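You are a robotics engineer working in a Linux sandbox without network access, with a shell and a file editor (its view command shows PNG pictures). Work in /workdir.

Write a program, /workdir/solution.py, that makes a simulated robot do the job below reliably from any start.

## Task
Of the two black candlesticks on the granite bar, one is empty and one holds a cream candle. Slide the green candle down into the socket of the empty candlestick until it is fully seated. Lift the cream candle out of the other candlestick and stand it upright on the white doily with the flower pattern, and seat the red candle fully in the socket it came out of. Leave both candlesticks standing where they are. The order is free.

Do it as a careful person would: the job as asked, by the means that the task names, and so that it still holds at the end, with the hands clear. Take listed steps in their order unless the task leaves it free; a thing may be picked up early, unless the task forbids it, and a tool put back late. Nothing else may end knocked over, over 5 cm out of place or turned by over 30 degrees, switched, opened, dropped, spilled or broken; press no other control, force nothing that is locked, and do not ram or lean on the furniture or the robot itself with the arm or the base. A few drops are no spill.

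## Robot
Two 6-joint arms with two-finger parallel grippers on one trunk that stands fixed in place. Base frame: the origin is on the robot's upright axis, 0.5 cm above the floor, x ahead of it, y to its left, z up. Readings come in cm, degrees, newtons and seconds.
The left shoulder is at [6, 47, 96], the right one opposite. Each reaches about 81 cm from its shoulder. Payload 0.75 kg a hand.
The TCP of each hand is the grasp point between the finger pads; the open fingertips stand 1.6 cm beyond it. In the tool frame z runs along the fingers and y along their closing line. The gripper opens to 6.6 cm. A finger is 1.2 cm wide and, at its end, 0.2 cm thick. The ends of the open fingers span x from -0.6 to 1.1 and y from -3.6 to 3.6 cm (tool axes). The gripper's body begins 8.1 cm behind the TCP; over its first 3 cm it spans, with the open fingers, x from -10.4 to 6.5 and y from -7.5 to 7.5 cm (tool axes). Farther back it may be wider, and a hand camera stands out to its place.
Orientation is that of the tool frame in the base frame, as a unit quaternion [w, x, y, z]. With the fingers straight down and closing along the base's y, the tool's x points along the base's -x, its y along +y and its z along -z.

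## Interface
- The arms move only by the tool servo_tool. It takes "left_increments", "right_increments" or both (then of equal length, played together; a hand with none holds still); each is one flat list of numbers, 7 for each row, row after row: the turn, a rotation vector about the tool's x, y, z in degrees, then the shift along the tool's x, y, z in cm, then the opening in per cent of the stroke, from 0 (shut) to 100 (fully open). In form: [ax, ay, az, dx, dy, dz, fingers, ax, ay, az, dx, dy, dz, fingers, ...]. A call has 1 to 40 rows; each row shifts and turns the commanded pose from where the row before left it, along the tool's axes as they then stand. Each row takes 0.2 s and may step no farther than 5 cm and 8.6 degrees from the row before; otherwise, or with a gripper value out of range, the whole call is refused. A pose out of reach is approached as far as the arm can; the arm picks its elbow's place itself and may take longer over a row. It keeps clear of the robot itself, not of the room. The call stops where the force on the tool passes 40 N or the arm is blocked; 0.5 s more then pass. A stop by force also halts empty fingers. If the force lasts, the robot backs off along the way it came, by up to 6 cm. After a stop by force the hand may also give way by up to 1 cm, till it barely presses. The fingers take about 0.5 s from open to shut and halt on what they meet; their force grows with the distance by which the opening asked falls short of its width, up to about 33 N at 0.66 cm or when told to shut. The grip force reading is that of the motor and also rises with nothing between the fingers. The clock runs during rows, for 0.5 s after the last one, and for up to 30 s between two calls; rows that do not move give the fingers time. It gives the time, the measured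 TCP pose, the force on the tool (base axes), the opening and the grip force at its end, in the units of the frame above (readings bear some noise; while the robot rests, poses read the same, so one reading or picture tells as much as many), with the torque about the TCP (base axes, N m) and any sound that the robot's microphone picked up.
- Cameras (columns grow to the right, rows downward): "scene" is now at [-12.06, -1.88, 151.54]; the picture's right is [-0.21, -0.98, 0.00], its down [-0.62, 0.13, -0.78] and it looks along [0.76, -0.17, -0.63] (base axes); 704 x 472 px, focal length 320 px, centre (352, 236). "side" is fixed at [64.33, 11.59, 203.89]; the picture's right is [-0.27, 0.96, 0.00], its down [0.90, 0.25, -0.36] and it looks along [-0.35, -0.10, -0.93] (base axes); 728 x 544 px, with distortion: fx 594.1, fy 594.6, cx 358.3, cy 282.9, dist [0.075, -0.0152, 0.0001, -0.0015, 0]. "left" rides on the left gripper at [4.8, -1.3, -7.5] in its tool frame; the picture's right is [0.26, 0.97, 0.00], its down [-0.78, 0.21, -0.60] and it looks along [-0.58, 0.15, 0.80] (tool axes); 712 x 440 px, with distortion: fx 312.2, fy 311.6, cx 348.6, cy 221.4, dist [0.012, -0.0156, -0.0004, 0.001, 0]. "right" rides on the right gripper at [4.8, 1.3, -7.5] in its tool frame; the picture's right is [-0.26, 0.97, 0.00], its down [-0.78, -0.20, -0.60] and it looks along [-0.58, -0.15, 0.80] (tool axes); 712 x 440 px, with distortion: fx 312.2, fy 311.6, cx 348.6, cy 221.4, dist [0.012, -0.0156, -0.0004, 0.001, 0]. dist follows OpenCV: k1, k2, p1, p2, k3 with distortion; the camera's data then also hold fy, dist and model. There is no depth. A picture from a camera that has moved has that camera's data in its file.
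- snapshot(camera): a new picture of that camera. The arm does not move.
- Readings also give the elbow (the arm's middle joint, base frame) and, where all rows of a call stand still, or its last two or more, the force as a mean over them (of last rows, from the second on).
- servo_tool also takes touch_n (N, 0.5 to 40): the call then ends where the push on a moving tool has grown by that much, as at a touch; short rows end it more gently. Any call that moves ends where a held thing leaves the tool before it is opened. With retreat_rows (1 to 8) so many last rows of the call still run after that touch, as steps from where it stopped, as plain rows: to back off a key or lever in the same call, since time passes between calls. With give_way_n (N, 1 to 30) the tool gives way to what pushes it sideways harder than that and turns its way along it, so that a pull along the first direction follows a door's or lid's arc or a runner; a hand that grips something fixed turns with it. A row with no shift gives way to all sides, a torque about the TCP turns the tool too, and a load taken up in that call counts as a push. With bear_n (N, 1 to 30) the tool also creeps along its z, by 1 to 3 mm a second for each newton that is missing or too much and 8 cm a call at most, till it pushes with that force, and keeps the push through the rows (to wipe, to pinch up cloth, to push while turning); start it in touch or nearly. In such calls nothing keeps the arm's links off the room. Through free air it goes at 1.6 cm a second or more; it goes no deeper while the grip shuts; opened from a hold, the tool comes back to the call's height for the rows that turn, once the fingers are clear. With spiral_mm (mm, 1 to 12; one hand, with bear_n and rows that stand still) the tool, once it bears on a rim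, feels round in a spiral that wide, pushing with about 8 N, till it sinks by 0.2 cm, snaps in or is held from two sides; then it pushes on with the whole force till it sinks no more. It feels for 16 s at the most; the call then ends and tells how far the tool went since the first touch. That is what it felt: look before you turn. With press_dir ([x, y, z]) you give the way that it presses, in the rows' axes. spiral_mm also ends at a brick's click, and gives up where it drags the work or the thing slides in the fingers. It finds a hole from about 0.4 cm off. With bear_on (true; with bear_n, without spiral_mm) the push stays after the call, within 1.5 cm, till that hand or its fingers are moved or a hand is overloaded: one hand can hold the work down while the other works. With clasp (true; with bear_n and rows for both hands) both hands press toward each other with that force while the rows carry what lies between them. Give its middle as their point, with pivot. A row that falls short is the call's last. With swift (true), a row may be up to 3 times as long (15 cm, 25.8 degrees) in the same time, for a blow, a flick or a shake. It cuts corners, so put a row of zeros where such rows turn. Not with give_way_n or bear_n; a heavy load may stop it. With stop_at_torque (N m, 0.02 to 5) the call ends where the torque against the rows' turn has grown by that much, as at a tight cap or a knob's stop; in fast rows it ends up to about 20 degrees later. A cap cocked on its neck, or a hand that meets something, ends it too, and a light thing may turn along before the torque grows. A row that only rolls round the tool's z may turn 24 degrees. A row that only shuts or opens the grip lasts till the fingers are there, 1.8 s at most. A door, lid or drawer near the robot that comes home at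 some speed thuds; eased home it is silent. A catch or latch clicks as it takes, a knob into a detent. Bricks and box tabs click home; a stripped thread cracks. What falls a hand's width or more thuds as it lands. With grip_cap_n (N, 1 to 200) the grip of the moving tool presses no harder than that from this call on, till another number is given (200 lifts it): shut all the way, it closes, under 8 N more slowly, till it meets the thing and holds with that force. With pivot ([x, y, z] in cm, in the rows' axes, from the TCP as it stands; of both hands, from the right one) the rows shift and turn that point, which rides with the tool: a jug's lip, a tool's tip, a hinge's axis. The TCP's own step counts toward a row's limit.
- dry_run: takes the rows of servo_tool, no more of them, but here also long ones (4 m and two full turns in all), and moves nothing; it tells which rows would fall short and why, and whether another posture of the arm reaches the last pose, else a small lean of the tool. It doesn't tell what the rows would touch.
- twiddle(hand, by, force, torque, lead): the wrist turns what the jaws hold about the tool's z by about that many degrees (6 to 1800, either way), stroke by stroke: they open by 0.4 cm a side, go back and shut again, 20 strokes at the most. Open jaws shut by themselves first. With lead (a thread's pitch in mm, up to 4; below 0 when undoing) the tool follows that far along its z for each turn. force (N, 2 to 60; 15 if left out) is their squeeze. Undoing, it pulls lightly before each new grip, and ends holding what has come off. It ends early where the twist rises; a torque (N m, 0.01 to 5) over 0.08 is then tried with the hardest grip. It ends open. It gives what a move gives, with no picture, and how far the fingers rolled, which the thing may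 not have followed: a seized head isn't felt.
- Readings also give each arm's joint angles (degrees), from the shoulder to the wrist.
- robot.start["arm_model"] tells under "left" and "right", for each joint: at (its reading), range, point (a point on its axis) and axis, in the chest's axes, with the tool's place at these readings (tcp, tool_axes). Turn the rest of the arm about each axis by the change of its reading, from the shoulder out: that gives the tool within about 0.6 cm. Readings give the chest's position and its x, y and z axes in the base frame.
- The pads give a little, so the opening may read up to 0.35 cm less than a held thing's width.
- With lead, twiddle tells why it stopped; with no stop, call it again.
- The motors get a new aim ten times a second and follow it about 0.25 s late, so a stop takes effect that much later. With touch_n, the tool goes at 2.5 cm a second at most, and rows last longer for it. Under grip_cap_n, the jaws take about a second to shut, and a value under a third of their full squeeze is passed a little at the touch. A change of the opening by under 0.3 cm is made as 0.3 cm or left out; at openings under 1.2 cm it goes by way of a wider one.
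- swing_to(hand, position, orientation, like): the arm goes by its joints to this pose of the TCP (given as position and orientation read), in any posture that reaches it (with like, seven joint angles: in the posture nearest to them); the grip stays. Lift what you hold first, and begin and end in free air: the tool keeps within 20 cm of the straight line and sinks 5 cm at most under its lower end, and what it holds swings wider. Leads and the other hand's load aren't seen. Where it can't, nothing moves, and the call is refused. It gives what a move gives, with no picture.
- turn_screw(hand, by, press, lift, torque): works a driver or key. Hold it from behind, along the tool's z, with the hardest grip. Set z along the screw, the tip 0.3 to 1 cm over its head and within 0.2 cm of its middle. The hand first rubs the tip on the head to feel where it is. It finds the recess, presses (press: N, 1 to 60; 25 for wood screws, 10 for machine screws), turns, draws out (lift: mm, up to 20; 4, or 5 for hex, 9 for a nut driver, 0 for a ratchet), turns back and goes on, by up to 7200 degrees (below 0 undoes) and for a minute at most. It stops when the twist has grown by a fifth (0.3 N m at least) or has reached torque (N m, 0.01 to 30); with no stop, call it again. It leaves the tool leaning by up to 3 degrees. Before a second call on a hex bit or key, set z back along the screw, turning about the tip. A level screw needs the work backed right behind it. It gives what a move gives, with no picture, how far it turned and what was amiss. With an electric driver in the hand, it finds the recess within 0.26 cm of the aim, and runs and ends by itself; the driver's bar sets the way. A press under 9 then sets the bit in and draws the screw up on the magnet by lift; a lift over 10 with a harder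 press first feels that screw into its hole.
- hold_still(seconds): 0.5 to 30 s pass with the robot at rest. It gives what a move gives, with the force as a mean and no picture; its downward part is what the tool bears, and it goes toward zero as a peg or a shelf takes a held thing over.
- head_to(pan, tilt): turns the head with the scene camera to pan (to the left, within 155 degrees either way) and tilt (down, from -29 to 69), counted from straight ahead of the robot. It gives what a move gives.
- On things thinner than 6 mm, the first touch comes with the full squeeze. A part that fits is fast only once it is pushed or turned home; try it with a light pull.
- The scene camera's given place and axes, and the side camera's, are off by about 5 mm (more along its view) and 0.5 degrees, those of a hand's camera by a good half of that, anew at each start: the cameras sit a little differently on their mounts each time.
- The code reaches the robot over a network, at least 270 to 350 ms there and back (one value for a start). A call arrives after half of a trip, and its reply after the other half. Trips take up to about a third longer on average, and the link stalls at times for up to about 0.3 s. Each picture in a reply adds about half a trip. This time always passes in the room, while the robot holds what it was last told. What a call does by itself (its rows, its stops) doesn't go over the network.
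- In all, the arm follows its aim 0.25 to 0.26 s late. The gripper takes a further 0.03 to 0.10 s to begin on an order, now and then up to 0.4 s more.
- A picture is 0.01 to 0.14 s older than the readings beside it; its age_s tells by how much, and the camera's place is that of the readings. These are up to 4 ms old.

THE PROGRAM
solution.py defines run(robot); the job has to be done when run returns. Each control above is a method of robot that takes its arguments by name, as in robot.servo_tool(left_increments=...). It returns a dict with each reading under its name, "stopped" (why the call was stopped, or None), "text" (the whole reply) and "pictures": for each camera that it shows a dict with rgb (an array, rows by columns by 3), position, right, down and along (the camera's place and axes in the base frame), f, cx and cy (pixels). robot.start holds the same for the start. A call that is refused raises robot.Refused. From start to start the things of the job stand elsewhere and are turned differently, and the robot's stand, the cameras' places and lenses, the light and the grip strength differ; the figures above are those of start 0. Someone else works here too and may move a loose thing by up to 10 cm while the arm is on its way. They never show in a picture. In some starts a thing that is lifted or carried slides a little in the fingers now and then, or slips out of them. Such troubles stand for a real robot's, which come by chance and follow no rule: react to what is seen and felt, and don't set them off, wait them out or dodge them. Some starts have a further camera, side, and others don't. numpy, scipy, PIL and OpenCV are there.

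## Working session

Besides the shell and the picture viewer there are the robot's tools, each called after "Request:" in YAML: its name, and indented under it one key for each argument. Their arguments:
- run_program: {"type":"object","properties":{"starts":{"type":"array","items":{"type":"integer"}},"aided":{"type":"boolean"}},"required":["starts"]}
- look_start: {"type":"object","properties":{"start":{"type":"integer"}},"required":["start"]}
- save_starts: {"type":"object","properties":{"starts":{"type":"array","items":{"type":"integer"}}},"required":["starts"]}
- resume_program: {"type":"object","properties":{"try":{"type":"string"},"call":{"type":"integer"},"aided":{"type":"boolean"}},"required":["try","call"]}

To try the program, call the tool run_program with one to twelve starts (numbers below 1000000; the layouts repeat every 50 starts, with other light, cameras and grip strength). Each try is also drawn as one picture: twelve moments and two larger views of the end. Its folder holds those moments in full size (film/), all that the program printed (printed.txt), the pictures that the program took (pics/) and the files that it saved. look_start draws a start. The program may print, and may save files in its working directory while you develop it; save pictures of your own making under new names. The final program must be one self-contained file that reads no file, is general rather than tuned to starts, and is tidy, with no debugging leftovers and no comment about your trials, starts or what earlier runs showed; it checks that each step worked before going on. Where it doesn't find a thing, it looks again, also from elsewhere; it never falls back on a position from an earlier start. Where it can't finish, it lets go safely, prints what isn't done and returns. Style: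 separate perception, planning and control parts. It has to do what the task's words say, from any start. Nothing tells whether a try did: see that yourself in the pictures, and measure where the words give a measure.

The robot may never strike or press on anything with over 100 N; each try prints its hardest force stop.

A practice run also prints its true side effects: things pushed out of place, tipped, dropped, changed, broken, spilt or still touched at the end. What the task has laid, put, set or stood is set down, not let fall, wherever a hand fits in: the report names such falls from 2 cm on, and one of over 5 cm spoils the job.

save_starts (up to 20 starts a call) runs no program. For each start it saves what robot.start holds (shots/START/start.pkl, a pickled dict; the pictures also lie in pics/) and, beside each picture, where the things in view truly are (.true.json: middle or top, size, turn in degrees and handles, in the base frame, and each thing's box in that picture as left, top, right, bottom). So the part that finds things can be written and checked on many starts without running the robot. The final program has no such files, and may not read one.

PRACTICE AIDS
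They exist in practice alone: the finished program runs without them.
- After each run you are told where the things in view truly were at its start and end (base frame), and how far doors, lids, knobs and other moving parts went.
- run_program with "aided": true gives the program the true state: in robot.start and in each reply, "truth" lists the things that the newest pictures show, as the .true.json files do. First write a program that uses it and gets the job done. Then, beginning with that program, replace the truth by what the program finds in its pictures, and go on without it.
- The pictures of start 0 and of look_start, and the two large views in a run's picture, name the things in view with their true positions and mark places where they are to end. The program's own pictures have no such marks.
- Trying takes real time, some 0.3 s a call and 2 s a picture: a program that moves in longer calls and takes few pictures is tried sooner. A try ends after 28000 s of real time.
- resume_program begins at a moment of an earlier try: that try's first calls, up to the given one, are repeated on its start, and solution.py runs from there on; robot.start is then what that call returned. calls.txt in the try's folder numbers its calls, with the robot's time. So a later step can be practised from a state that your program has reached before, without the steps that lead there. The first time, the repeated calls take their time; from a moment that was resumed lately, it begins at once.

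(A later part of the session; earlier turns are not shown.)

View /workdir/dev/end_a.png

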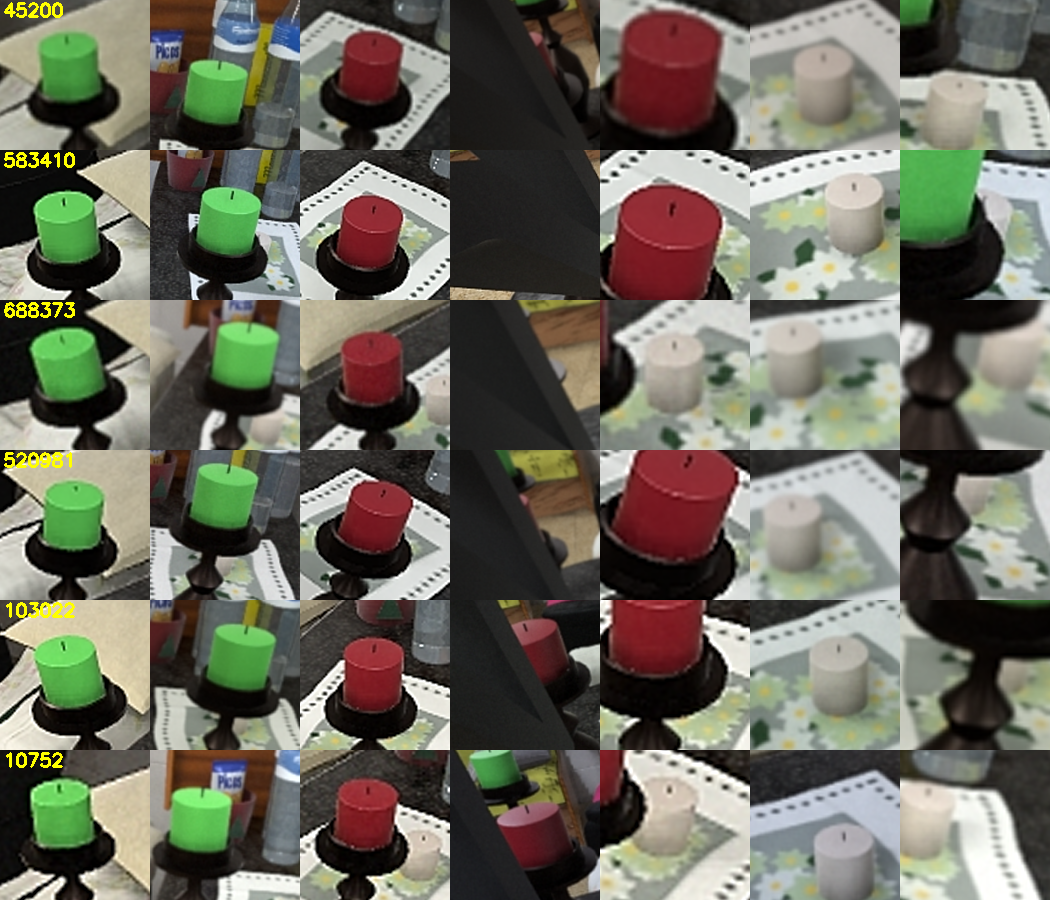

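View /workdir/dev/end_b.png

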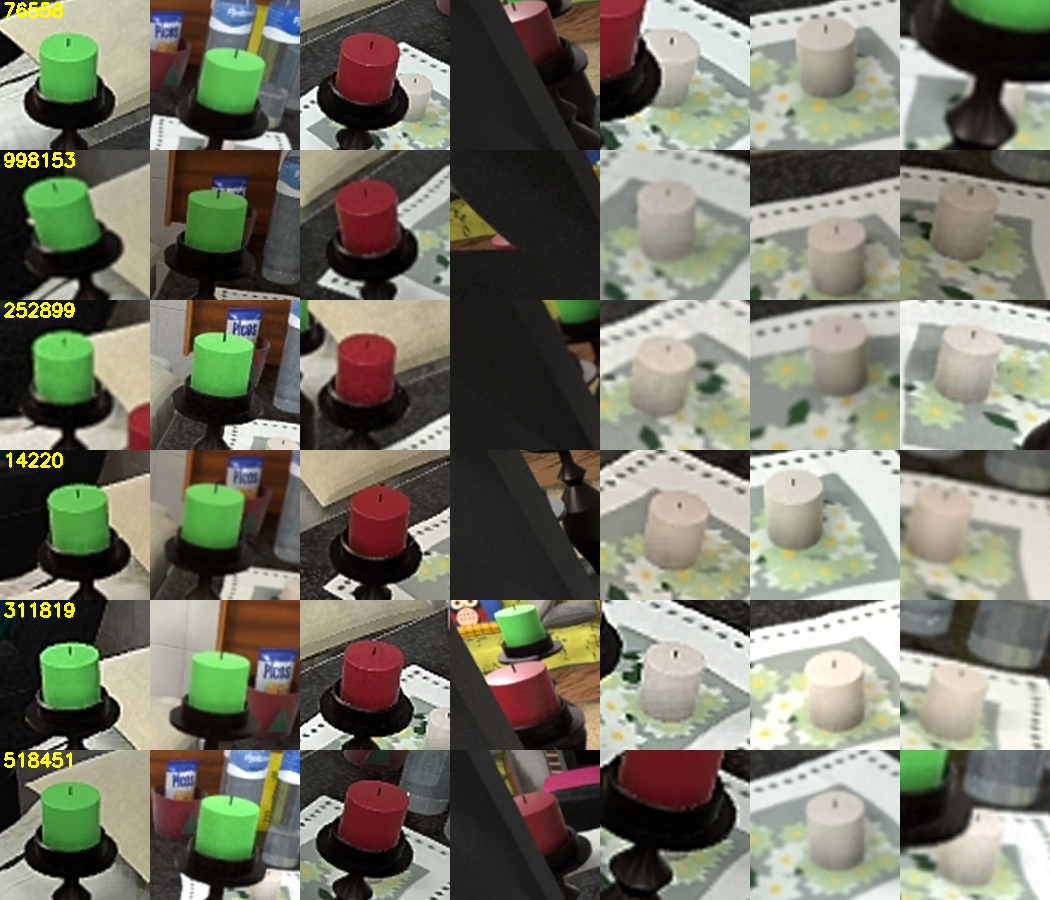

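```bash
cd /workdir && cat src/a_head.py src/c_plan.py
```

```text
"""Seats a green and a red candle in two candlesticks and stands a cream one on a doily.

Lengths are in cm, angles in radians unless named otherwise. A thing's frame has its origin
in the middle of its foot and z along its axis.
"""
from dataclasses import dataclass
from functools import cached_property, partial
from itertools import takewhile

import cv2
import numpy as np
from scipy.spatial.transform import Rotation

UP = np.array([0.0, 0.0, 1.0])
CANDLE_R, CANDLE_H = 2.68, 5.42
MIDDLE = CANDLE_H / 2 * UP
STICK_R, RING_R, SOCKET_R, SEAT_H, RIM_H = 4.46, 3.36, 2.98, 25.14, 26.53
DOILY_HALF = np.array([19.1, 14.0])
BAR_END_R, BAR_HALF_WIDTH = 24.5, 21.0
SIDES = ("left", "right")
CANDLES = ("cream", "green", "red")
STICKS = ("first candlestick", "second candlestick")


# ------------------------------------------------------------------ geometry

def unit(v):
    return v / np.maximum(np.linalg.norm(v, axis=-1, keepdims=True), 1e-12)


def ramp(value, zero, one):
    return np.clip((value - zero) / (one - zero), 0, 1)


def rotation(vector):
    return Rotation.from_rotvec(vector).as_matrix()


def rotation_vector(matrix):
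    return Rotation.from_matrix(matrix).as_rotvec()


def turn_between(a, b):
    """The rotation vector of the smallest turn from direction a to direction b."""
    cross = np.cross(a, b)
    return unit(cross) * np.arctan2(np.linalg.norm(cross), a @ b)


@dataclass
class Pose:
    """A frame: its origin and its axes as columns."""
    p: np.ndarray
    R: np.ndarray

    @staticmethod
    def upright(x, y, z):
        return Pose(np.array([x, y, z], float), np.eye(3))

    def __matmul__(self, other):
        return Pose(self.p + self.R @ other.p, self.R @ other.R)

    def inverse(self):
        return Pose(-self.R.T @ self.p, self.R.T)

    def apply(self, points):
        return points @ self.R.T + self.p

    def shifted(self, shift):
        return Pose(self.p + shift, self.R)

    def twisted(self, twist, pivot):
        """Turned by twist[3:] about a pivot and shifted by twist[:3]."""
        turn = rotation(twist[3:])
        return Pose(pivot + turn @ (self.p - pivot) + twist[:3], turn @ self.R)

    def twist_to(self, other, pivot):
        turn = other.R @ self.R.T
        return np.r_[other.p - pivot - turn @ (self.p - pivot), rotation_vector(turn)]


def in_steps(poses, cm, degrees):
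    """Poses along the straight ways between the given ones, at most that far apart."""
    steps = poses[:1]
    for before, after in zip(poses, poses[1:]):
        twist = before.twist_to(after, before.p)
        count = 1 + int(max(np.linalg.norm(twist[:3]) / cm, np.degrees(np.linalg.norm(twist[3:])) / degrees))
        steps += [before.twisted(twist * (k + 1) / count, before.p) for k in range(count)]
    return steps


END_OVER_END = Pose(CANDLE_H * UP, np.diag([1.0, -1.0, -1.0]))


def tool_axes(heading, pitch, roll=0.0):
    """Tool axes with the fingers along a heading and pitched down, their closing line rolled off the level."""
    heading, pitch, roll = (angle[..., None] for angle in np.broadcast_arrays(heading, pitch, roll))
    ahead = np.cos(heading) * [1, 0, 0] + np.sin(heading) * [0, 1, 0]
    y = np.cos(roll) * np.cross(UP, ahead) + np.sin(roll) * UP
    z = np.cos(pitch) * ahead - np.sin(pitch) * np.cross(ahead, y)
    return np.stack([np.cross(y, z), y, z], -1)


def bearing(R):
    """The heading, the pitch and the roll of tool axes."""
    return (np.arctan2(-R[..., 0, 1], R[..., 1, 1]), np.arctan2(-R[..., 2, 2], -R[..., 2, 0]),
            np.arcsin(np.clip(R[..., 2, 1], -1, 1)))


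def level_directions(step, end=360):
    return [rotation(np.radians(degrees) * UP)[:, 0] for degrees in range(0, end, step)]


def at_rest(place, axis, in_socket=False):
    """The stable pose nearest to an axis of a candle with its middle over a place. A socket holds it at any lean."""
    if abs(axis[2]) > (0.97 if in_socket else 0.7):
        return Pose.upright(*place) if axis[2] > 0 else Pose.upright(*place) @ END_OVER_END
    R = tool_axes(np.arctan2(axis[1], axis[0]), -np.arcsin(axis[2]) * in_socket)
    return Pose(place + (CANDLE_R + 0.8 * in_socket) * UP - R @ MIDDLE, R)


def resting_axes(in_socket):
    """Samples of the ways a fallen candle can point, its two ends taken as alike."""
    if in_socket:
        return [UP, *(unit(way + rise * UP) for rise in (0.2, 0.7, 2.2) for way in level_directions(30))]
    return [UP, *level_directions(30, 180)]


class Linkage:
    """One arm's kinematics, elbow up, and its bulk as spheres."""

    def __init__(self, side, start):
        model = start["arm_model"][side]
        points = np.array(model["point"])
        self.shoulder = points[1] + start["chest position"]
        self.upper = np.linalg.norm(points[3] - points[1])
        self.fore = np.linalg.norm(points[5] - points[3])
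        self.hand = np.linalg.norm(model["tcp"] - points[5])
        self.inward = -1.0 if side == "left" else 1.0
        half = [(0.25, 3.2, 1.0, 0.75), (0.2, 3.5, -0.6, 1.0), (0.2, 3.8, -2.6, 1.6), (0.4, 4.3, -5.2, 2.3),
                (1.0, 5.1, -7.8, 2.4), (-1.5, 5.1, -8.0, 2.4), (1.5, 2.2, -10.0, 2.8), (-2.0, 2.2, -10.0, 2.8)]
        middle = [(4.9, 1.3 * self.inward, -8.2, 1.8), (-5.5, 0, -11.5, 2.6), (-8.2, 0, -10.8, 3.2),
                  (0, 0, -13.5, 4.0), (-1.5, 0, -17.0, 4.5), (0, 0, -20.0, 4.2)]
        spheres = np.array(half + [(x, -y, z, r) for x, y, z, r in half] + middle)
        self.hand_centres = spheres[:, :3]
        self.fore_shares, self.upper_shares = np.linspace(0.15, 1, 6), np.linspace(0.2, 0.6, 3)
        self.radii = np.r_[spheres[:, 3], np.linspace(4.0, 5.5, 6), np.full(3, 3.0)]

    def solve(self, p, R):
        """Joint angles, wrist and elbow for arrays of tool poses."""
        wrist = p - self.hand * R[..., 2]
        w = wrist - self.shoulder
        swing = np.arctan2(w[..., 1], w[..., 0])
        span = np.linalg.norm(w, axis=-1)
        lean = np.arctan2(np.hypot(w[..., 0], w[..., 1]), w[..., 2])

        def corner(near, far):
            return np.arccos(np.clip((near ** 2 + span ** 2 - far ** 2) / (2 * near * span), -1, 1))

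        upper, fore = lean - corner(self.upper, self.fore), lean + corner(self.fore, self.upper)
        frame = tool_axes(swing, fore - np.pi / 2)
        M = np.swapaxes(frame, -1, -2) @ R
        joints = np.stack([swing, upper, fore - upper, np.arctan2(M[..., 1, 2], M[..., 0, 2]),
                           np.arccos(np.clip(M[..., 2, 2], -1, 1)), np.arctan2(M[..., 2, 1], -M[..., 2, 0])], -1)
        return joints, wrist, wrist - self.fore * frame[..., 2]

    def joints(self, pose):
        return self.solve(pose.p, pose.R)[0]

    def pose(self, q):
        frame = tool_axes(q[0], q[1] + q[2] - np.pi / 2)
        R = frame @ Rotation.from_euler("ZYZ", q[3:]).as_matrix()
        elbow = self.shoulder + self.upper * tool_axes(q[0], q[1] - np.pi / 2)[:, 2]
        return Pose(elbow + self.fore * frame[:, 2] + self.hand * R[:, 2], R)

    def bulk(self, p, R):
        """Centres of the spheres that hold the hand, the forearm and the upper arm."""
        _, wrist, elbow = self.solve(p, R)
        hand = p[..., None, :] + self.hand_centres @ np.swapaxes(R, -1, -2)
        fore = wrist[..., None, :] + self.fore_shares[:, None] * (elbow - wrist)[..., None, :]
        upper = elbow[..., None, :] + self.upper_shares[:, None] * (self.shoulder - elbow)[..., None, :]
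        return np.concatenate([hand, fore, upper], -2)


# ------------------------------------------------------------------- planning

STAND_OFF, LIFT = 9.0, 4.0
EASY, TOO_RISKY = 1.5, 12.0
FINGERTIPS = np.array([(x, y, 1.8) for x in (-0.6, 1.1) for y in (-3.3, 3.3)])
# Below this pitch of the fingers, a socket right under the held candle is out of the hand camera's picture.
SHALLOW = np.radians(32)
# The tool's axes in a candle's frame: across its side at any pitch, or on its two ends; and the turns about its axis.
GRIPS = np.concatenate([tool_axes(0.0, np.radians(np.arange(-178, 180, 4))),
                        tool_axes(0.0, 0.0) @ rotation(np.outer([-0.5, 0.5], np.pi * UP))])
SPINS = rotation(np.outer(np.radians(np.arange(0, 360, 6)), UP))


def barrier(value, least, ample):
    """No cost from ample on, 1 at least, and steeply more below that."""
    short = np.maximum(ample - value, 0) / (ample - least)
    return short ** 2 + 30 * np.maximum(short - 1, 0)


def strain(link, p, R):
    """A cost that grows near full stretch, the joints' ends and singular postures."""
    joints, wrist, _ = link.solve(p, R)
    q, reach = np.degrees(joints), wrist - link.shoulder
    margins = [(link.upper + link.fore - np.linalg.norm(reach, axis=-1), 1.0, 4.0),
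               (np.linalg.norm(reach[..., :2], axis=-1), 7, 15), (81 - q[..., 1], 3, 10), (166 - q[..., 2], 8, 20),
               (175 - abs(q[..., 3]), 30, 80), (q[..., 4], 10, 26), (122 - q[..., 4], 4, 10),
               (175 - abs(q[..., 5]), 12, 45)]
    return sum(barrier(*margin) for margin in margins)


class Room:
    """What an arm has to keep clear of."""
    STICK_GAPS = 0.1 * cv2.distanceTransform(
        cv2.fillPoly(np.ones((400, 200), np.uint8), [np.int32(np.round(10 * STICK_SHAPE))], 0), cv2.DIST_L2, 5)

    def __init__(self, world, side, without):
        self.bar = world.pose("bar").p[2]
        self.doily = world.pose("doily") if "doily" in world else None
        poses = {name: world.pose(name) for name in world.things() if name not in without}
        self.sticks = [poses[name].p for name in STICKS if name in poses]
        self.balls = [(poses[name].apply(MIDDLE), 3.3) for name in CANDLES if name in poses]
        self.balls.append((world.pose(SIDES[1 - SIDES.index(side)]).apply(-10 * UP), 11.0))

    def gap(self, centres, radii):
        """The least distance between a set of spheres and the things."""
        gaps = [np.linalg.norm(centres - centre, axis=-1) - radius for centre, radius in self.balls]
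        for foot in self.sticks:
            x, y, z = np.moveaxis(10 * (centres - foot), -1, 0)
            gaps.append(self.STICK_GAPS[z.clip(0, 399).astype(int), np.hypot(x, y).clip(0, 199).astype(int)])
        return (np.min(gaps, axis=0) - radii).min(-1)

    def cost(self, centres, radii, ample, over_bar):
        """Cost of nearness to the things, to the bar, and to the bottles and the fridge beyond the doily."""
        total = 2 * barrier(self.gap(centres, radii), 1.2, ample)
        total += barrier((centres[..., 2] - radii).min(-1) - self.bar, *over_bar)
        if self.doily:
            beyond = (centres - self.doily.p) @ self.doily.R[:, 0] + radii
            total += barrier(DOILY_HALF[0] + 2.0 - beyond.max(-1), 1.0, 7.0)
        return total


@dataclass
class Station:
    """A pose at which a candle is taken or put, with the least cost and the tool's axes for each hand and grip."""
    support: str
    pose: Pose
    costs: np.ndarray
    axes: np.ndarray


@dataclass
class Transfer:
    """How one hand brings a candle from a source pose to a goal on a support: the tool's axes at both."""
    cost: float
    side: str
    source: Pose
    take: np.ndarray
    support: str
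    goal: Pose
    put: np.ndarray


def is_seated(world, colour, stick):
    pose = world.relative(stick, colour)
    return pose.p[2] < SEAT_H + 0.5 and pose.R[2, 2] > np.cos(np.radians(10))


def stands_on_doily(world, colour):
    pose = world.relative("doily", colour)
    return pose.R[2, 2] > 0.99 and (abs(pose.p[:2]) < DOILY_HALF - CANDLE_R - 1.5).all()


def grip_point(pose, R):
    """Where a tool with axes R grips a candle: toward the nearer end, or on both ends above the wick."""
    axis = pose.R[:, 2]
    along = axis @ R
    return pose.apply(MIDDLE) - 1.2 * np.clip(3 * along[..., 2:], -1, 1) * axis + 1.6 * along[..., 1:2] ** 2 * UP


def needed_rise(world, support, point, R):
    """How much higher than a point the tool has to be for its fingertips to clear the bar or a socket's rim."""
    floor = world.pose(support).p[2] + RIM_H * (support in STICKS)
    return np.maximum(floor + 0.35 - point[..., 2] - (R[..., 2, :] @ FINGERTIPS.T).min(-1), 0)


def station(world, colour, support, pose, slant, extra=0.0):
    """Weighs all ways to handle a candle at a pose. Fingers that slant down by about that angle are preferred."""
    every = pose.R @ SPINS @ GRIPS[:, None]
    usable = (every[..., 2, 2] < -0.2) & (abs(every[..., 2, 1]) < (0.45 if support in STICKS else 0.01))
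    if support in STICKS:
        usable &= abs(np.degrees(bearing(every)[1]) - 48) < 28
    R = every[usable]
    (heading, pitch, roll), back, point = bearing(R), -R[..., 2], grip_point(pose, R)
    p = point + np.array([0 * back, 0.5 * STAND_OFF * back, STAND_OFF * back, 0 * back + LIFT * UP])
    liking = extra + 0.75 * (np.minimum(pitch, np.pi - pitch) - slant) ** 2 + 0.2 * (pitch > np.pi / 2)
    liking += barrier(-needed_rise(world, support, point, R), -0.8, 0.0) + 3 * roll ** 2
    costs = np.full((len(SIDES), *usable.shape), np.inf)
    for k, side in enumerate(SIDES):
        link, room = world.links[side], Room(world, side, (colour, support))
        x, y, _ = pose.p - link.shoulder
        cost = liking + 0.3 * (1 - np.cos(heading - np.arctan2(y, x))) + strain(link, p, R).max(0)
        fit = cost < TOO_RISKY
        cost[fit] += room.cost(link.bulk(p[:, fit], R[fit]), link.radii, 5.0, (0.6, 1.8)).max(0)
        costs[k, usable] = cost
    return Station(support, pose, costs.min(-1), every[np.arange(len(GRIPS)), costs.argmin(-1)])


def source_station(world, colour, slant):
    """The station where a candle is now; in a hand, only that hand and grip are left."""
    holder, pose = world.parent(colour), world.pose(colour)
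    if holder not in SIDES:
        return station(world, colour, holder, Pose(pose.p, at_rest(pose.p, pose.R[:, 2], holder in STICKS).R), slant)
    costs = np.full((len(SIDES), len(GRIPS)), np.inf)
    costs[SIDES.index(holder), np.argmax(GRIPS[:, 2] @ world.relative(holder, colour).R[:, 2])] = 0
    return Station(holder, pose, costs, np.broadcast_to(world.pose(holder).R, (*costs.shape, 3, 3)))


def goals_on(world, target, colour):
    """Places with their extra costs: a candlestick's seat, the doily's inner part, or free room on the bar."""
    if target in STICKS:
        return [(world.pose(target).apply(SEAT_H * UP), 0.0)]
    if target == "doily":
        return [(world.pose("doily").apply(np.array([x, y, 0.1])), 0.01 * (x * x + y * y))
                for x in (-8, -4, 0, 4) for y in (-6, -3, 0, 3, 6)]
    places = world.bar_grid(6, -7)
    gaps = Room(world, SIDES[0], (colour,)).gap((places + MIDDLE)[:, None], CANDLE_R)
    return [(place, 0.3 * ramp(world.inset(place), 16, 7)) for place in places[gaps > 4]]


def plan_transfer(world, colour, target, slant):
    """The first of up to three transfers that bring a candle to its target, by way of the bar if that is easier."""
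    source = source_station(world, colour, slant)
    ends = [station(world, colour, target if target in STICKS else "bar", at_rest(place, UP), slant, extra)
            for place, extra in goals_on(world, target, colour)]
    direct = onward = np.array([end.costs for end in ends])
    if (source.costs + direct).min() > EASY:
        axes = [UP] if source.pose.R[2, 2] > 0.97 else [UP, *level_directions(45)]
        ends += [station(world, colour, "bar", at_rest(place, axis), slant, extra + 0.6 - 0.3 * axis[2])
                 for place, extra in goals_on(world, "bar", colour) for axis in axes]
        relays = np.array([end.costs for end in ends[len(direct):]])
        for _ in range(2):
            onward = np.concatenate([direct, relays + (relays + onward.min(0)).min((1, 2), keepdims=True)])
    totals = source.costs + onward
    k, hand, grip = np.unravel_index(totals.argmin(), totals.shape)
    return Transfer(totals.min(), SIDES[hand], source.pose, source.axes[hand, grip],
                    ends[k].support, ends[k].pose, ends[k].axes[hand, grip])


def carrying_pose(world, colour, plan, foot):
    """The tool pose that brings a candle, as it now sits in the fingers, to a place. At full stretch it may lean."""
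    held = world.relative(plan.side, colour)
    leans = np.radians([0, 2, 4, 6])
    R = rotation(turn_between(plan.put @ held.R[:, 2], plan.goal.R[:, 2])) @ plan.put
    R = R @ rotation(np.outer(leans, [0, -1, 0]))
    p = foot - R @ held.p
    best = (strain(world.links[plan.side], p, R) + 10 * leans).argmin()
    return Pose(p[best], R[best])


def vantages(world, side):
    """Tool poses high up before a shoulder, from where the hand's camera overlooks the work. It rests at the first."""
    link = world.links[side]
    x, y, _ = world.centre() - link.shoulder
    facing = Pose(link.shoulder, rotation(np.arctan2(y, x) * UP))
    return [facing @ Pose(np.array([ahead, inward * link.inward, 30.0]),
                          tool_axes(*np.radians([heading * link.inward, pitch])))
            for ahead, inward, heading, pitch in ((21, -9.5, 2, 70), (33, 3, -13, 76), (31, -23.5, 9, 58))]


class Router:
    """Finds clear ways for one hand and its load. A waypoint is x, y, z, heading, pitch and roll."""

    def __init__(self, world, side):
        colour = world.load(side)
        self.world, self.link, self.room = world, world.links[side], Room(world, side, (colour,))
        self.load = world.relative(side, colour).apply(MIDDLE) if colour else None
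        self.upright = colour and world.pose(colour).R[2, 2] > 0.9

    def waypoint(self, pose):
        heading, pitch, roll = bearing(pose.R)
        return np.r_[pose.p, np.unwrap([self.link.joints(pose)[0], heading])[1], pitch, roll]

    def hazard(self, way):
        p, R = way[..., :3], tool_axes(way[..., 3], way[..., 4], way[..., 5])
        centres, radii = self.link.bulk(p, R), self.link.radii
        if self.load is not None:
            centres, radii = np.concatenate([centres, (p + R @ self.load)[..., None, :]], -2), np.r_[radii, 3.3]
        return strain(self.link, p, R) + self.room.cost(centres, radii, 7.0, (1.0, 3.0))

    def safest(self, poses):
        return min(poses, key=lambda pose: self.hazard(self.waypoint(pose)))

    def clear_of(self, pose):
        """The end of the straight way out from among the things: up with a load, else backward.

        It is a long one while a candlestick may stand anywhere.
        """
        cm = np.arange(10.0)
        way = self.waypoint(pose) + cm[:, None] * np.r_[-pose.R[:, 2] if self.load is None else UP, 0, 0, 0]
        return way[(self.hazard(way) + (-0.15 if self.world.missing(STICKS) else 0.15) * cm).argmin()]

    def appraise(self, knots):
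        """The costs of the ways through sets of knots, and their greatest hazards beyond that of the outset.

        Each cm pays a toll for its hazard and, with a load, for nearness to the bar's edge.
        """
        legs = np.diff(knots, axis=1)
        ways = knots[:, :-1, None] + np.linspace(0, 1, 8)[:, None] * legs[:, :, None]
        lengths, hazards = np.linalg.norm(legs * [1, 1, 1, 20, 20, 20], axis=-1), self.hazard(ways)
        tolls = 0.01 + 0.2 * hazards ** 2
        if self.load is not None:
            ample = 10 + 0.35 * (ways[..., 2] - self.room.bar)
            tolls += 0.5 * ramp(self.world.inset(ways[..., :3]), ample, -4) ** 2
        costs = ((tolls.mean(2) + 0.0004 * lengths) * lengths).sum(1)
        return costs, (hazards * (hazards > hazards[:, :1, :1])).max((1, 2))

    def route(self, start, end):
        """A way between two tool poses as (risk, poses), by a cross-entropy search over three via points."""
        line = np.linspace(self.clear_of(start), self.clear_of(end), 5)
        inner = np.array([0, 1, 1, 1, 0])[:, None]
        home = inner * np.r_[unit((self.link.shoulder - line[2, :3]) * [1, 1, 0]), 0, 0, 0]
        rise = inner * (self.room.bar + 40 - line) * [0, 0, 1, 0, 0, 0]
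        random = np.random.default_rng(0)
        best = (np.inf, None, None)
        for mean in (line, line + 12 * home, line + rise + 5 * home):
            width = inner * [6, 6, 6, 0.25, 0.0 if self.upright else 0.2, 0.0]
            for _ in range(10):
                knots = mean + width * random.standard_normal((60, 5, 6))
                knots[0] = mean
                costs, risks = self.appraise(knots)
                elite = costs.argsort()[:8]
                if costs[elite[0]] < best[0]:
                    best = (costs[elite[0]], risks[elite[0]], knots[elite[0]])
                mean, width = knots[elite].mean(0), (width + knots[elite].std(0)) / 2
        vias = [Pose(knot[:3], tool_axes(*knot[3:])) for knot in best[2][1:-1]]
        return best[1], [Pose(line[0, :3], start.R), *vias, Pose(line[-1, :3], end.R), end]


def socket_viewpoints(link, seat, R):
    """Tool poses on either side of a socket, from where the held candle doesn't hide it from the off-centre camera."""
    return [Pose(seat - R @ [-1.5, aside * link.inward, 12.5], R) for aside in (9.2, -13.5)]
```

```bash
cd /workdir && cat src/b2_world.py
```

```text
# ---------------------------------------------------------- perception: world

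def spread(cm, degrees):
    """Standard deviations of a twist."""
    return np.r_[np.broadcast_to(cm, 3), np.radians(np.broadcast_to(degrees, 3))]


class Belief:
    """A tree of frames with six unknown errors each, all in one Gaussian. A hand's errors are its joints'."""

    def __init__(self, names, links):
        self.slots = {name: slice(6 * i, 6 * i + 6) for i, name in enumerate((*links, *names))}
        self.x = np.zeros(6 * len(self.slots))
        self.P = np.zeros((len(self.x), len(self.x)))
        self.links, self.joints, self.mounts = links, {}, {}

    def __contains__(self, name):
        return name in self.mounts

    def parent(self, name):
        return self.mounts[name][0] if name in self else None

    def mount(self, name, parent, pose, deviations):
        slot = self.slots[name]
        self.mounts[name] = (parent, pose)
        self.x[slot] = self.P[slot] = self.P[:, slot] = 0
        self.loosen(name, deviations)

    def loosen(self, name, deviations, axes=np.eye(3)):
        root = np.kron(np.eye(2), axes) * deviations
        self.P[self.slots[name], self.slots[name]] += root @ root.T

    def saved(self):
        return self.x.copy(), self.P.copy(), dict(self.mounts)

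    def restore(self, saved):
        self.x, self.P, self.mounts = saved[0].copy(), saved[1].copy(), dict(saved[2])

    def pose(self, name, x=None):
        """A frame's pose in the base frame."""
        error = (self.x if x is None else x)[self.slots[name]]
        if name in self.links:
            return self.links[name].pose(self.joints[name] + error)
        parent, mount = self.mounts[name]
        local = mount @ Pose(error[:3], rotation(error[3:]))
        return self.pose(parent, x) @ local if parent else local

    def relative(self, frame, name, x=None):
        return self.pose(frame, x).inverse() @ self.pose(name, x)

    def sensitivity(self, frame, name, pivot):
        """How the twist of name within frame depends on the errors."""
        G = np.zeros((6, len(self.x)))
        now = self.relative(frame, name)
        for node in (frame, name):
            while node:
                for i in range(len(self.x))[self.slots[node]]:
                    nudged = self.x + 1e-5 * (np.arange(len(self.x)) == i)
                    G[:, i] = now.twist_to(self.relative(frame, name, nudged), pivot) / 1e-5
                node = self.parent(node)
        return G


@dataclass
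class Shot:
    """A view, the frame of its camera, and the mask of what the robot doesn't hide in it."""
    eye: str
    view: View
    free: np.ndarray


class World(Belief):
    """Where the things, the hands and the cameras are, as the pictures tell."""
    SURE, SEEN, GONE = 0.55, 0.32, 0.2
    FINGER = np.array([(1.3, -0.1, 1.9), (-0.8, -0.1, 1.9), (1.3, 0.6, 1.9), (2.6, -0.1, -4.3), (3.2, -0.1, -5.6),
                       (-2.2, -0.1, -6.5), (2.6, 2.2, -4.3), (3.2, 2.2, -5.6), (-2.2, 2.2, -6.5), (2, 0, -7.5)])

    def __init__(self, links):
        eyes = [camera + " camera" for camera in ("scene", "side", *SIDES)]
        super().__init__(("bar", "bar end", "doily", *eyes, *STICKS, *CANDLES), links)
        self.openings, self.whites, self.wick_evidence, self.fallen = {}, {}, {}, set()
        self.mount("bar", None, Pose.upright(0, 0, 87), spread((0, 0, 2.5), 0))
        for side in links:
            self.loosen(side, np.radians([1.4, 1.0, 1.2, 3.0, 2.5, 3.0]))

    def things(self):
        return [name for name in (*STICKS, *CANDLES) if name in self]

    def missing(self, names=(*STICKS, *CANDLES, "doily")):
        return [name for name in names if name not in self]

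    def load(self, holder):
        """The candle in a hand or a candlestick, or None."""
        return next((name for name in CANDLES if self.parent(name) == holder), None)

    def note_arm(self, side, joints, opening):
        travel = min(np.abs(joints - self.joints.get(side, joints)).max(), 1.0)
        self.loosen(side, np.radians([0.1, 0.15, 0.15, 0.3, 0.3, 0.3]) * np.sqrt(travel))
        self.joints[side], self.openings[side] = joints, opening

    def rest(self, name, support, place, cm, axis=UP):
        """Notes that a thing rests on the bar or in a candlestick, within cm of a place."""
        place = (place - self.pose(support).p) * [1, 1, 0] + (support in STICKS) * SEAT_H * UP
        self.mount(name, support, at_rest(place, axis, support in STICKS), spread(0.05, 0.1))
        self.unsettle(name, cm)

    def unsettle(self, name, cm):
        """Allows for a thing having been nudged in the ways that its support leaves free."""
        if self.parent(name) in SIDES:
            self.loosen(name, cm * spread((0.6, 0.1, 0.6), (1, 6, 1)), self.relative(name, self.parent(name)).R)
        elif self.parent(name) in STICKS:
            self.loosen(name, cm * spread(0.6, 8))
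        elif abs(self.pose(name).R[2, 2]) < 0.5:
            self.loosen(name, spread((0, cm, cm), (10 * cm, 0, 0)))
        else:
            self.loosen(name, spread((cm, cm, 0), 0))

    def hold(self, name, side):
        self.mount(name, side, self.relative(side, name), spread(0.3, 3))
        self.fallen.discard(name)

    def lose(self, name):
        """Notes that a thing's place is unknown. A lost candle may rest any way up."""
        if self.load(name):
            self.lose(self.load(name))
        del self.mounts[name]
        if name in CANDLES:
            self.fallen.add(name)
            self.wick_evidence[name] = 0.0

    def shot(self, camera, picture):
        view, eye = View(picture), camera + " camera"
        if camera in SIDES:
            if eye not in self:
                mount = self.links[camera].pose(self.joints[camera]).inverse() @ view.stated
                self.mount(eye, camera, mount, spread((0.15, 0.15, 0.25), 0.25))
        elif eye not in self or not np.allclose(self.mounts[eye][1].R, view.stated.R, atol=2e-3):
            self.mount(eye, None, view.stated, spread((0.3, 0.3, 0.5), 0.35))
        hidden = np.zeros(view.valid.shape, np.uint8)
        to_eye = self.pose(eye).inverse()
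        ball = unit(np.random.default_rng(0).standard_normal((60, 3)))
        for side, link in self.links.items():
            tool = self.pose(side)
            if side == camera:
                finger = self.FINGER + [0, self.openings[side] / 2, 0]
                solids = tool.apply(np.array([finger, finger * [1, -1, 1]]))
            else:
                solids = link.bulk(tool.p, tool.R)[:, None] + (link.radii[:, None, None] + 1.2) * ball
            view.paint(hidden, to_eye.apply(solids), 1)
        shot = Shot(eye, view, view.valid & (hidden == 0))
        if "doily" in self:
            view.true_white = self.doily_white(shot)
        return shot

    def doily_white(self, shot):
        """The tone of the doily's white border, as a shot's camera has shown it so far; None if it hasn't."""
        grid = np.mgrid[-20:21, -15:16, 0:1].reshape(3, -1).T
        border = grid[abs((DOILY_HALF - abs(grid[:, :2])).min(-1) - 3) < 1.5]
        at = shot.view.index(shot.view.project(self.relative(shot.eye, "doily").apply(border)))
        tones = shot.view.tone[at][(self.depth_map(shot, None)[at] > 999) & (shot.view.light[at].min(-1) > 0.6)]
        samples = self.whites.setdefault(shot.eye, [])
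        samples += list(unit(tones[tones.max(-1) ** 2 < 250]))
        return np.median(samples, axis=0) if len(samples) > 100 else None

    def depth(self, shot, name, place):
        """The order in which things hide each other: by level distance, a raised candle before its candlestick."""
        raised = name in CANDLES and place[2] > self.pose("bar").p[2] + SEAT_H - 1
        return np.linalg.norm((place - self.pose(shot.eye).p)[:2]) - 2.0 * raised

    def depth_map(self, shot, without):
        layers = []
        for name in self.things():
            if name != without:
                body, depth = Body(name, self.relative(shot.eye, name)), self.depth(shot, name, self.pose(name).p)
                layers.append((depth, body.solids()))
                if name in STICKS:
                    layers.append((depth - RING_R, body.solids(np.pi / 2)[-1:]))
        depths = np.full(shot.free.shape, 1e3, np.float32)
        for depth, solids in sorted(layers, key=lambda layer: -layer[0]):
            shot.view.paint(depths, solids, depth)
        return cv2.erode(np.where(shot.free, depths, np.float32(-1e3)), np.ones((5, 5)))

    def clear(self, shot, name):
        """The mask of where nothing hides a thing."""
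        return self.depth_map(shot, name) > self.depth(shot, name, self.pose(name).p)

    def match(self, shot, name):
        """Fits a thing near where it is believed to be and learns from it.

        Gives the quality, or None if too little of it shows. The less sure its place, the more has to show.
        """
        view, clear = shot.view, self.clear(shot, name)
        body = Body(name, self.relative(shot.eye, name))
        points = view.outline(body, clear)[0]
        if len(points) < 12:
            return None
        pivot = points.mean(0)
        G = self.sensitivity(shot.eye, name, pivot)
        noise = np.diag(spread(0.015 + 0.0004 * np.linalg.norm(pivot), 0.2) ** 2)
        noise[:3, :3] += 0.005 ** 2 * np.outer(pivot, pivot)
        prior = G @ self.P @ G.T + noise
        visible_cm = len(points) * view.SPACING * np.median(points[:, 2]) / view.focal[0]
        if visible_cm < min(1.0 + 5 * np.sqrt(prior[:3, :3].max()), 7.0):
            return None
        stiffness = np.linalg.inv(prior)
        gain = self.P @ G.T @ stiffness

        def body_at(twist):
            pose = self.relative(shot.eye, name, self.x + gain @ twist)
            return Body(name, pose.twisted(noise @ stiffness @ twist, pivot))

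        fit = view.fit(body_at, clear, pivot, prior)
        if fit.quality >= self.SEEN:
            self.x = self.x + gain @ fit.twist
            self.P = self.P - gain @ (prior - fit.covariance) @ gain.T
            self.P = (self.P + self.P.T) / 2
        return fit.quality

    def has_room(self, name, places):
        """Whether a thing can be at places: on the bar and apart from the others."""
        others = [other for other in self.things() if other != name]
        apart = [np.linalg.norm(places - self.pose(other).p, axis=-1) > 4.5 for other in others]
        return np.all([self.on_bar(places, 3), *apart], axis=0)

    def choose(self, shots, name, guesses, margin=0.0):
        """Tries each guess, a function that mounts the thing, and keeps the best if it is seen with that margin."""
        before = self.saved()
        best = (margin, before)
        for guess in guesses:
            self.restore(before)
            guess()
            qualities = [self.match(shot, name) for shot in shots]
            support = sum(max(quality - self.SEEN, -0.03) for quality in qualities if quality is not None)
            if support > best[0] and self.has_room(name, self.pose(name).p):
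                best = (support, self.saved())
        self.restore(best[1])
        return best[0] > margin

    def outline_length(self, shot, name, mask=None):
        return len(shot.view.outline(Body(name, self.relative(shot.eye, name)), mask)[0])

    def is_in_plain_sight(self, shots, name):
        return any(self.outline_length(shot, name, self.clear(shot, name)) > 0.5 * self.outline_length(shot, name)
                   for shot in shots)

    def track(self, shots, need=()):
        """Follows the known things into new shots, the most prominent first, and names those that were seen."""
        seen = []
        for name in sorted(self.things(), key=lambda name: -sum(self.outline_length(s, name, s.free) for s in shots)):
            if self.follow(shots, name, name in need):
                seen.append(name)
                self.settle_wick(shots, name)
        return seen

    def follow(self, shots, name, needed):
        """Tells whether a thing is seen. It is sought farther off if it is needed or held, or has plainly gone."""
        held = self.parent(name) in SIDES
        if held:
            self.loosen(name, spread(0.1, 1.5))
        quality = max(self.match(shot, name) or 0 for shot in shots)
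        if needed and name in self.fallen and quality < self.SURE:
            return self.find_attitude(shots, name)
        if quality >= self.SEEN:
            return True
        if needed or held:
            return self.find_again(shots, name)
        gone = quality < self.GONE and self.parent(name) == "bar" and self.is_in_plain_sight(shots, name)
        return gone and self.find_again(shots, name, margin=0.15)

    def find_again(self, shots, name, margin=0.0):
        nudges = (1.5, 3.0) if self.parent(name) in SIDES else (1.5,)
        if self.choose(shots, name, [partial(self.unsettle, name, cm) for cm in nudges], margin):
            return True
        return self.parent(name) == "bar" and self.find(shots, name, margin)

    def find_attitude(self, shots, name):
        """Tries all the ways that a candle can rest about where it is believed to be."""
        support, pose = self.parent(name), self.pose(name)
        axes = [-axis if axis @ pose.R[:, 2] < -0.7 else axis for axis in resting_axes(support in STICKS)]
        guesses = [partial(self.rest, name, support, pose.apply(MIDDLE), 1.5, axis) for axis in axes]
        found = self.choose(shots, name, guesses)
        if self.pose(name).R[:, 2] @ pose.R[:, 2] < 0.9:
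            self.wick_evidence[name] = 0.0
        return found

    def candidates(self, shot, name, axes):
        """The places on the bar, each with one of the axes, where a thing looks likeliest to rest."""
        to_eye, depths = self.pose(shot.eye).inverse(), self.depth_map(shot, name)
        tile = np.mgrid[-5:5:0.5, -5:5:0.5, 0:1].reshape(3, -1).T
        twists = np.column_stack([tile @ to_eye.R.T, 0 * tile])
        places, merits = [], []
        for middle in self.bar_grid(10, 7):
            clear = depths > self.depth(shot, name, middle)
            bodies = [Body(name, to_eye @ at_rest(middle, axis)) for axis in axes]
            places.append(middle + tile)
            merits.append([shot.view.likeness(body, clear, twists, body.foot) for body in bodies])
        places, merits = np.concatenate(places), np.concatenate(merits, 1)
        merits *= self.has_room(name, places)
        found = []
        while len(found) < 2 + len(axes) and merits.max() > 0.12:
            k, i = np.unravel_index(merits.argmax(), merits.shape)
            found.append((places[i], axes[k]))
            merits[k, np.linalg.norm(places - places[i], axis=1) < 3] = 0
        return found

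    def find(self, shots, name, margin=0.0):
        """Searches the whole bar for a thing. Cream stands out only from above, and against a true white."""
        if name == "cream":
            shots = [shot for shot in shots
                     if shot.view.true_white is not None and self.relative("bar", shot.eye).p[2] > RIM_H]
        axes = resting_axes(False) if name in self.fallen else [UP]
        guesses = [partial(self.rest, name, "bar", place, 1.5, axis)
                   for shot in shots for place, axis in self.candidates(shot, name, axes)]
        return self.choose(shots, name, guesses, margin)

    def settle_wick(self, shots, name):
        """Tells the ends of a candle that was lost apart by its wick. The most telling view so far decides."""
        for shot in shots if name in self.wick_evidence and self.parent(name) not in SIDES else ():
            if (self.match(shot, name) or 0) >= self.SEEN:
                pose, body = self.pose(name), Body(name, self.relative(shot.eye, name))
                evidence = shot.view.wick(body, self.clear(shot, name))
                if abs(evidence) > max(self.wick_evidence[name], 0.1 * pose.R[2, 2]):
                    self.wick_evidence[name] = abs(evidence)
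                    if (evidence > 0) != (body.eye_height > 0):
                        self.rest(name, self.parent(name), pose.apply(MIDDLE), 0.5, -pose.R[:, 2])

    def tint_share(self, shots, name):
        """How far the pictures show a candle's colour where it is believed to be; 1 if it is hidden."""
        shares = [1.0]
        for shot in shots:
            body = Body(name, self.relative(shot.eye, name))
            area = shot.view.paint(np.zeros(shot.free.shape, np.uint8), body.solids(), 1) > 0
            shares += list(shot.view.tints[name][area & self.clear(shot, name)])
        return np.mean(shares)

    def socket_tint(self, shots, stick, colour):
        """The share of a socket's mouth that shows a colour, seen from above; 0 if it is hidden."""
        mouth = np.mgrid[-1.5:1.6, -1.5:1.6, 0:1].reshape(3, -1).T + (RIM_H + 0.3) * UP
        tints = []
        for shot in shots:
            if unit(self.relative(stick, shot.eye).p - RIM_H * UP)[2] > 0.25:
                at = shot.view.index(shot.view.project(self.relative(shot.eye, stick).apply(mouth)))
                clear = self.depth_map(shot, stick)[at] > self.depth(shot, stick, self.pose(stick).p) - RING_R
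                tints += list(shot.view.tints[colour][at][clear])
        return np.mean(tints) if len(tints) >= 6 else 0.0

    def find_in_socket(self, shots, name):
        """Notes a missing candle whose colour fills a socket's mouth. A fallen one may be perched there any way up."""
        for stick in STICKS:
            share = self.socket_tint(shots, stick, name) if stick in self and name not in self else 0.0
            if share > 0.4 and not self.load(stick):
                self.rest(name, stick, self.pose(stick).p, 0.35)
                if name in self.fallen and self.find_attitude(shots, name):
                    self.settle_wick(shots, name)
                elif share < 0.8:
                    del self.mounts[name]

    def find_bar_and_doily(self, shots):
        """Finds the doily as a white border between its pattern and dark stone, and the bar's round end before it."""
        grid = np.moveaxis(np.mgrid[0:120, -120:120, 0:1][..., 0], 0, -1) + self.pose("bar").p
        light, weight = np.zeros((2, *grid.shape[:2]), np.float32)
        for shot in shots:
            at = shot.view.index(shot.view.project(self.pose(shot.eye).inverse().apply(grid)))
            clear = self.depth_map(shot, None)[at] > 999
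            light += clear * (ramp(shot.view.light[at].min(-1), 0.3, 1.2) - 0.5)
            weight += clear
        light /= np.maximum(weight, 1)

        def band(inset, outer, inner):
            mask = (inset > outer) & (inset < inner)
            return mask / mask.sum()

        def best_contrast(kernel, allowed=True):
            contrast = cv2.filter2D(light, -1, np.float32(kernel), borderType=cv2.BORDER_CONSTANT)
            contrast = np.where(allowed, contrast, -np.inf)
            return contrast.max(), grid.reshape(-1, 3)[contrast.argmax()] * [1, 1, 0]

        offsets = np.moveaxis(np.mgrid[-27:28, -27:28, 0:1][..., 0], 0, -1)
        fits = []
        for R in rotation(np.radians(np.arange(0, 180, 2))[:, None] * UP):
            inset = (DOILY_HALF - abs(offsets @ R)[..., :2]).min(-1)
            fits.append((*best_contrast(1.5 * band(inset, 0, 5) - band(inset, -3, 0) - 0.5 * band(inset, 6, 8)), R))
        contrast, place, R = max(fits, key=lambda fit: fit[0])
        if contrast > 0.42:
            doily = Pose(place, R if place @ R[:, 0] > 0 else R * [-1, -1, 1])
            inset = np.where(offsets @ doily.R[:, 0] < 5, BAR_END_R - np.linalg.norm(offsets, axis=-1), np.inf)
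            along, across, _ = np.moveaxis(doily.inverse().apply(grid), -1, 0)
            before = abs(along + DOILY_HALF[0] + BAR_END_R / 3) < BAR_END_R / 3
            in_line = abs(across) < BAR_HALF_WIDTH - DOILY_HALF[1]
            _, place = best_contrast(band(inset, -3, 0) - band(inset, 0, 3), before & in_line)
            self.mount("doily", "bar", doily, spread(0, 0))
            self.mount("bar end", "bar", Pose(place, doily.R), spread(0, 0))

    def inset(self, points):
        """How far points lie inside of the bar's edge."""
        x, y, _ = np.moveaxis(self.pose("bar end").inverse().apply(points), -1, 0)
        return np.maximum(BAR_END_R - np.hypot(x, y), BAR_HALF_WIDTH - np.hypot(np.minimum(x, 0), y))

    def on_bar(self, places, slack):
        """Whether places lie, give or take some cm, on the bar's free part, which ends with the doily."""
        short_of_end = DOILY_HALF[0] - CANDLE_R - self.pose("doily").inverse().apply(places)[..., 0]
        return np.minimum(self.inset(places), short_of_end) > -slack

    def bar_grid(self, step, slack):
        places = np.mgrid[0:120:step, -120:120:step, 0:1].reshape(3, -1).T + self.pose("bar").p
        return places[self.on_bar(places, slack)]

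    def centre(self):
        """The middle of the work: at the doily's near end or, until that is found, straight ahead."""
        if "doily" in self:
            return self.pose("doily").apply(np.array([-DOILY_HALF[0], 0, 0]))
        return self.pose("bar").p + [45, 0, 0]

    def survey(self, shots):
        """Looks for all that is missing. The doily, which tells where the bar is, comes first and is refitted last."""
        unsure = self.missing((*STICKS, "doily"))
        for on_hand in (False, True):
            if "doily" not in self:
                self.find_bar_and_doily([shot for shot in shots if (self.parent(shot.eye) in SIDES) == on_hand])
        if "doily" not in self:
            return
        for name in ("green", *STICKS, "red", "cream"):
            for colour in CANDLES:
                self.find_in_socket(shots, colour)
            if name not in self and (name != "cream" or name in self.fallen) and self.find(shots, name):
                self.settle_wick(shots, name)
        if unsure:
            self.find_bar_and_doily(shots)
```

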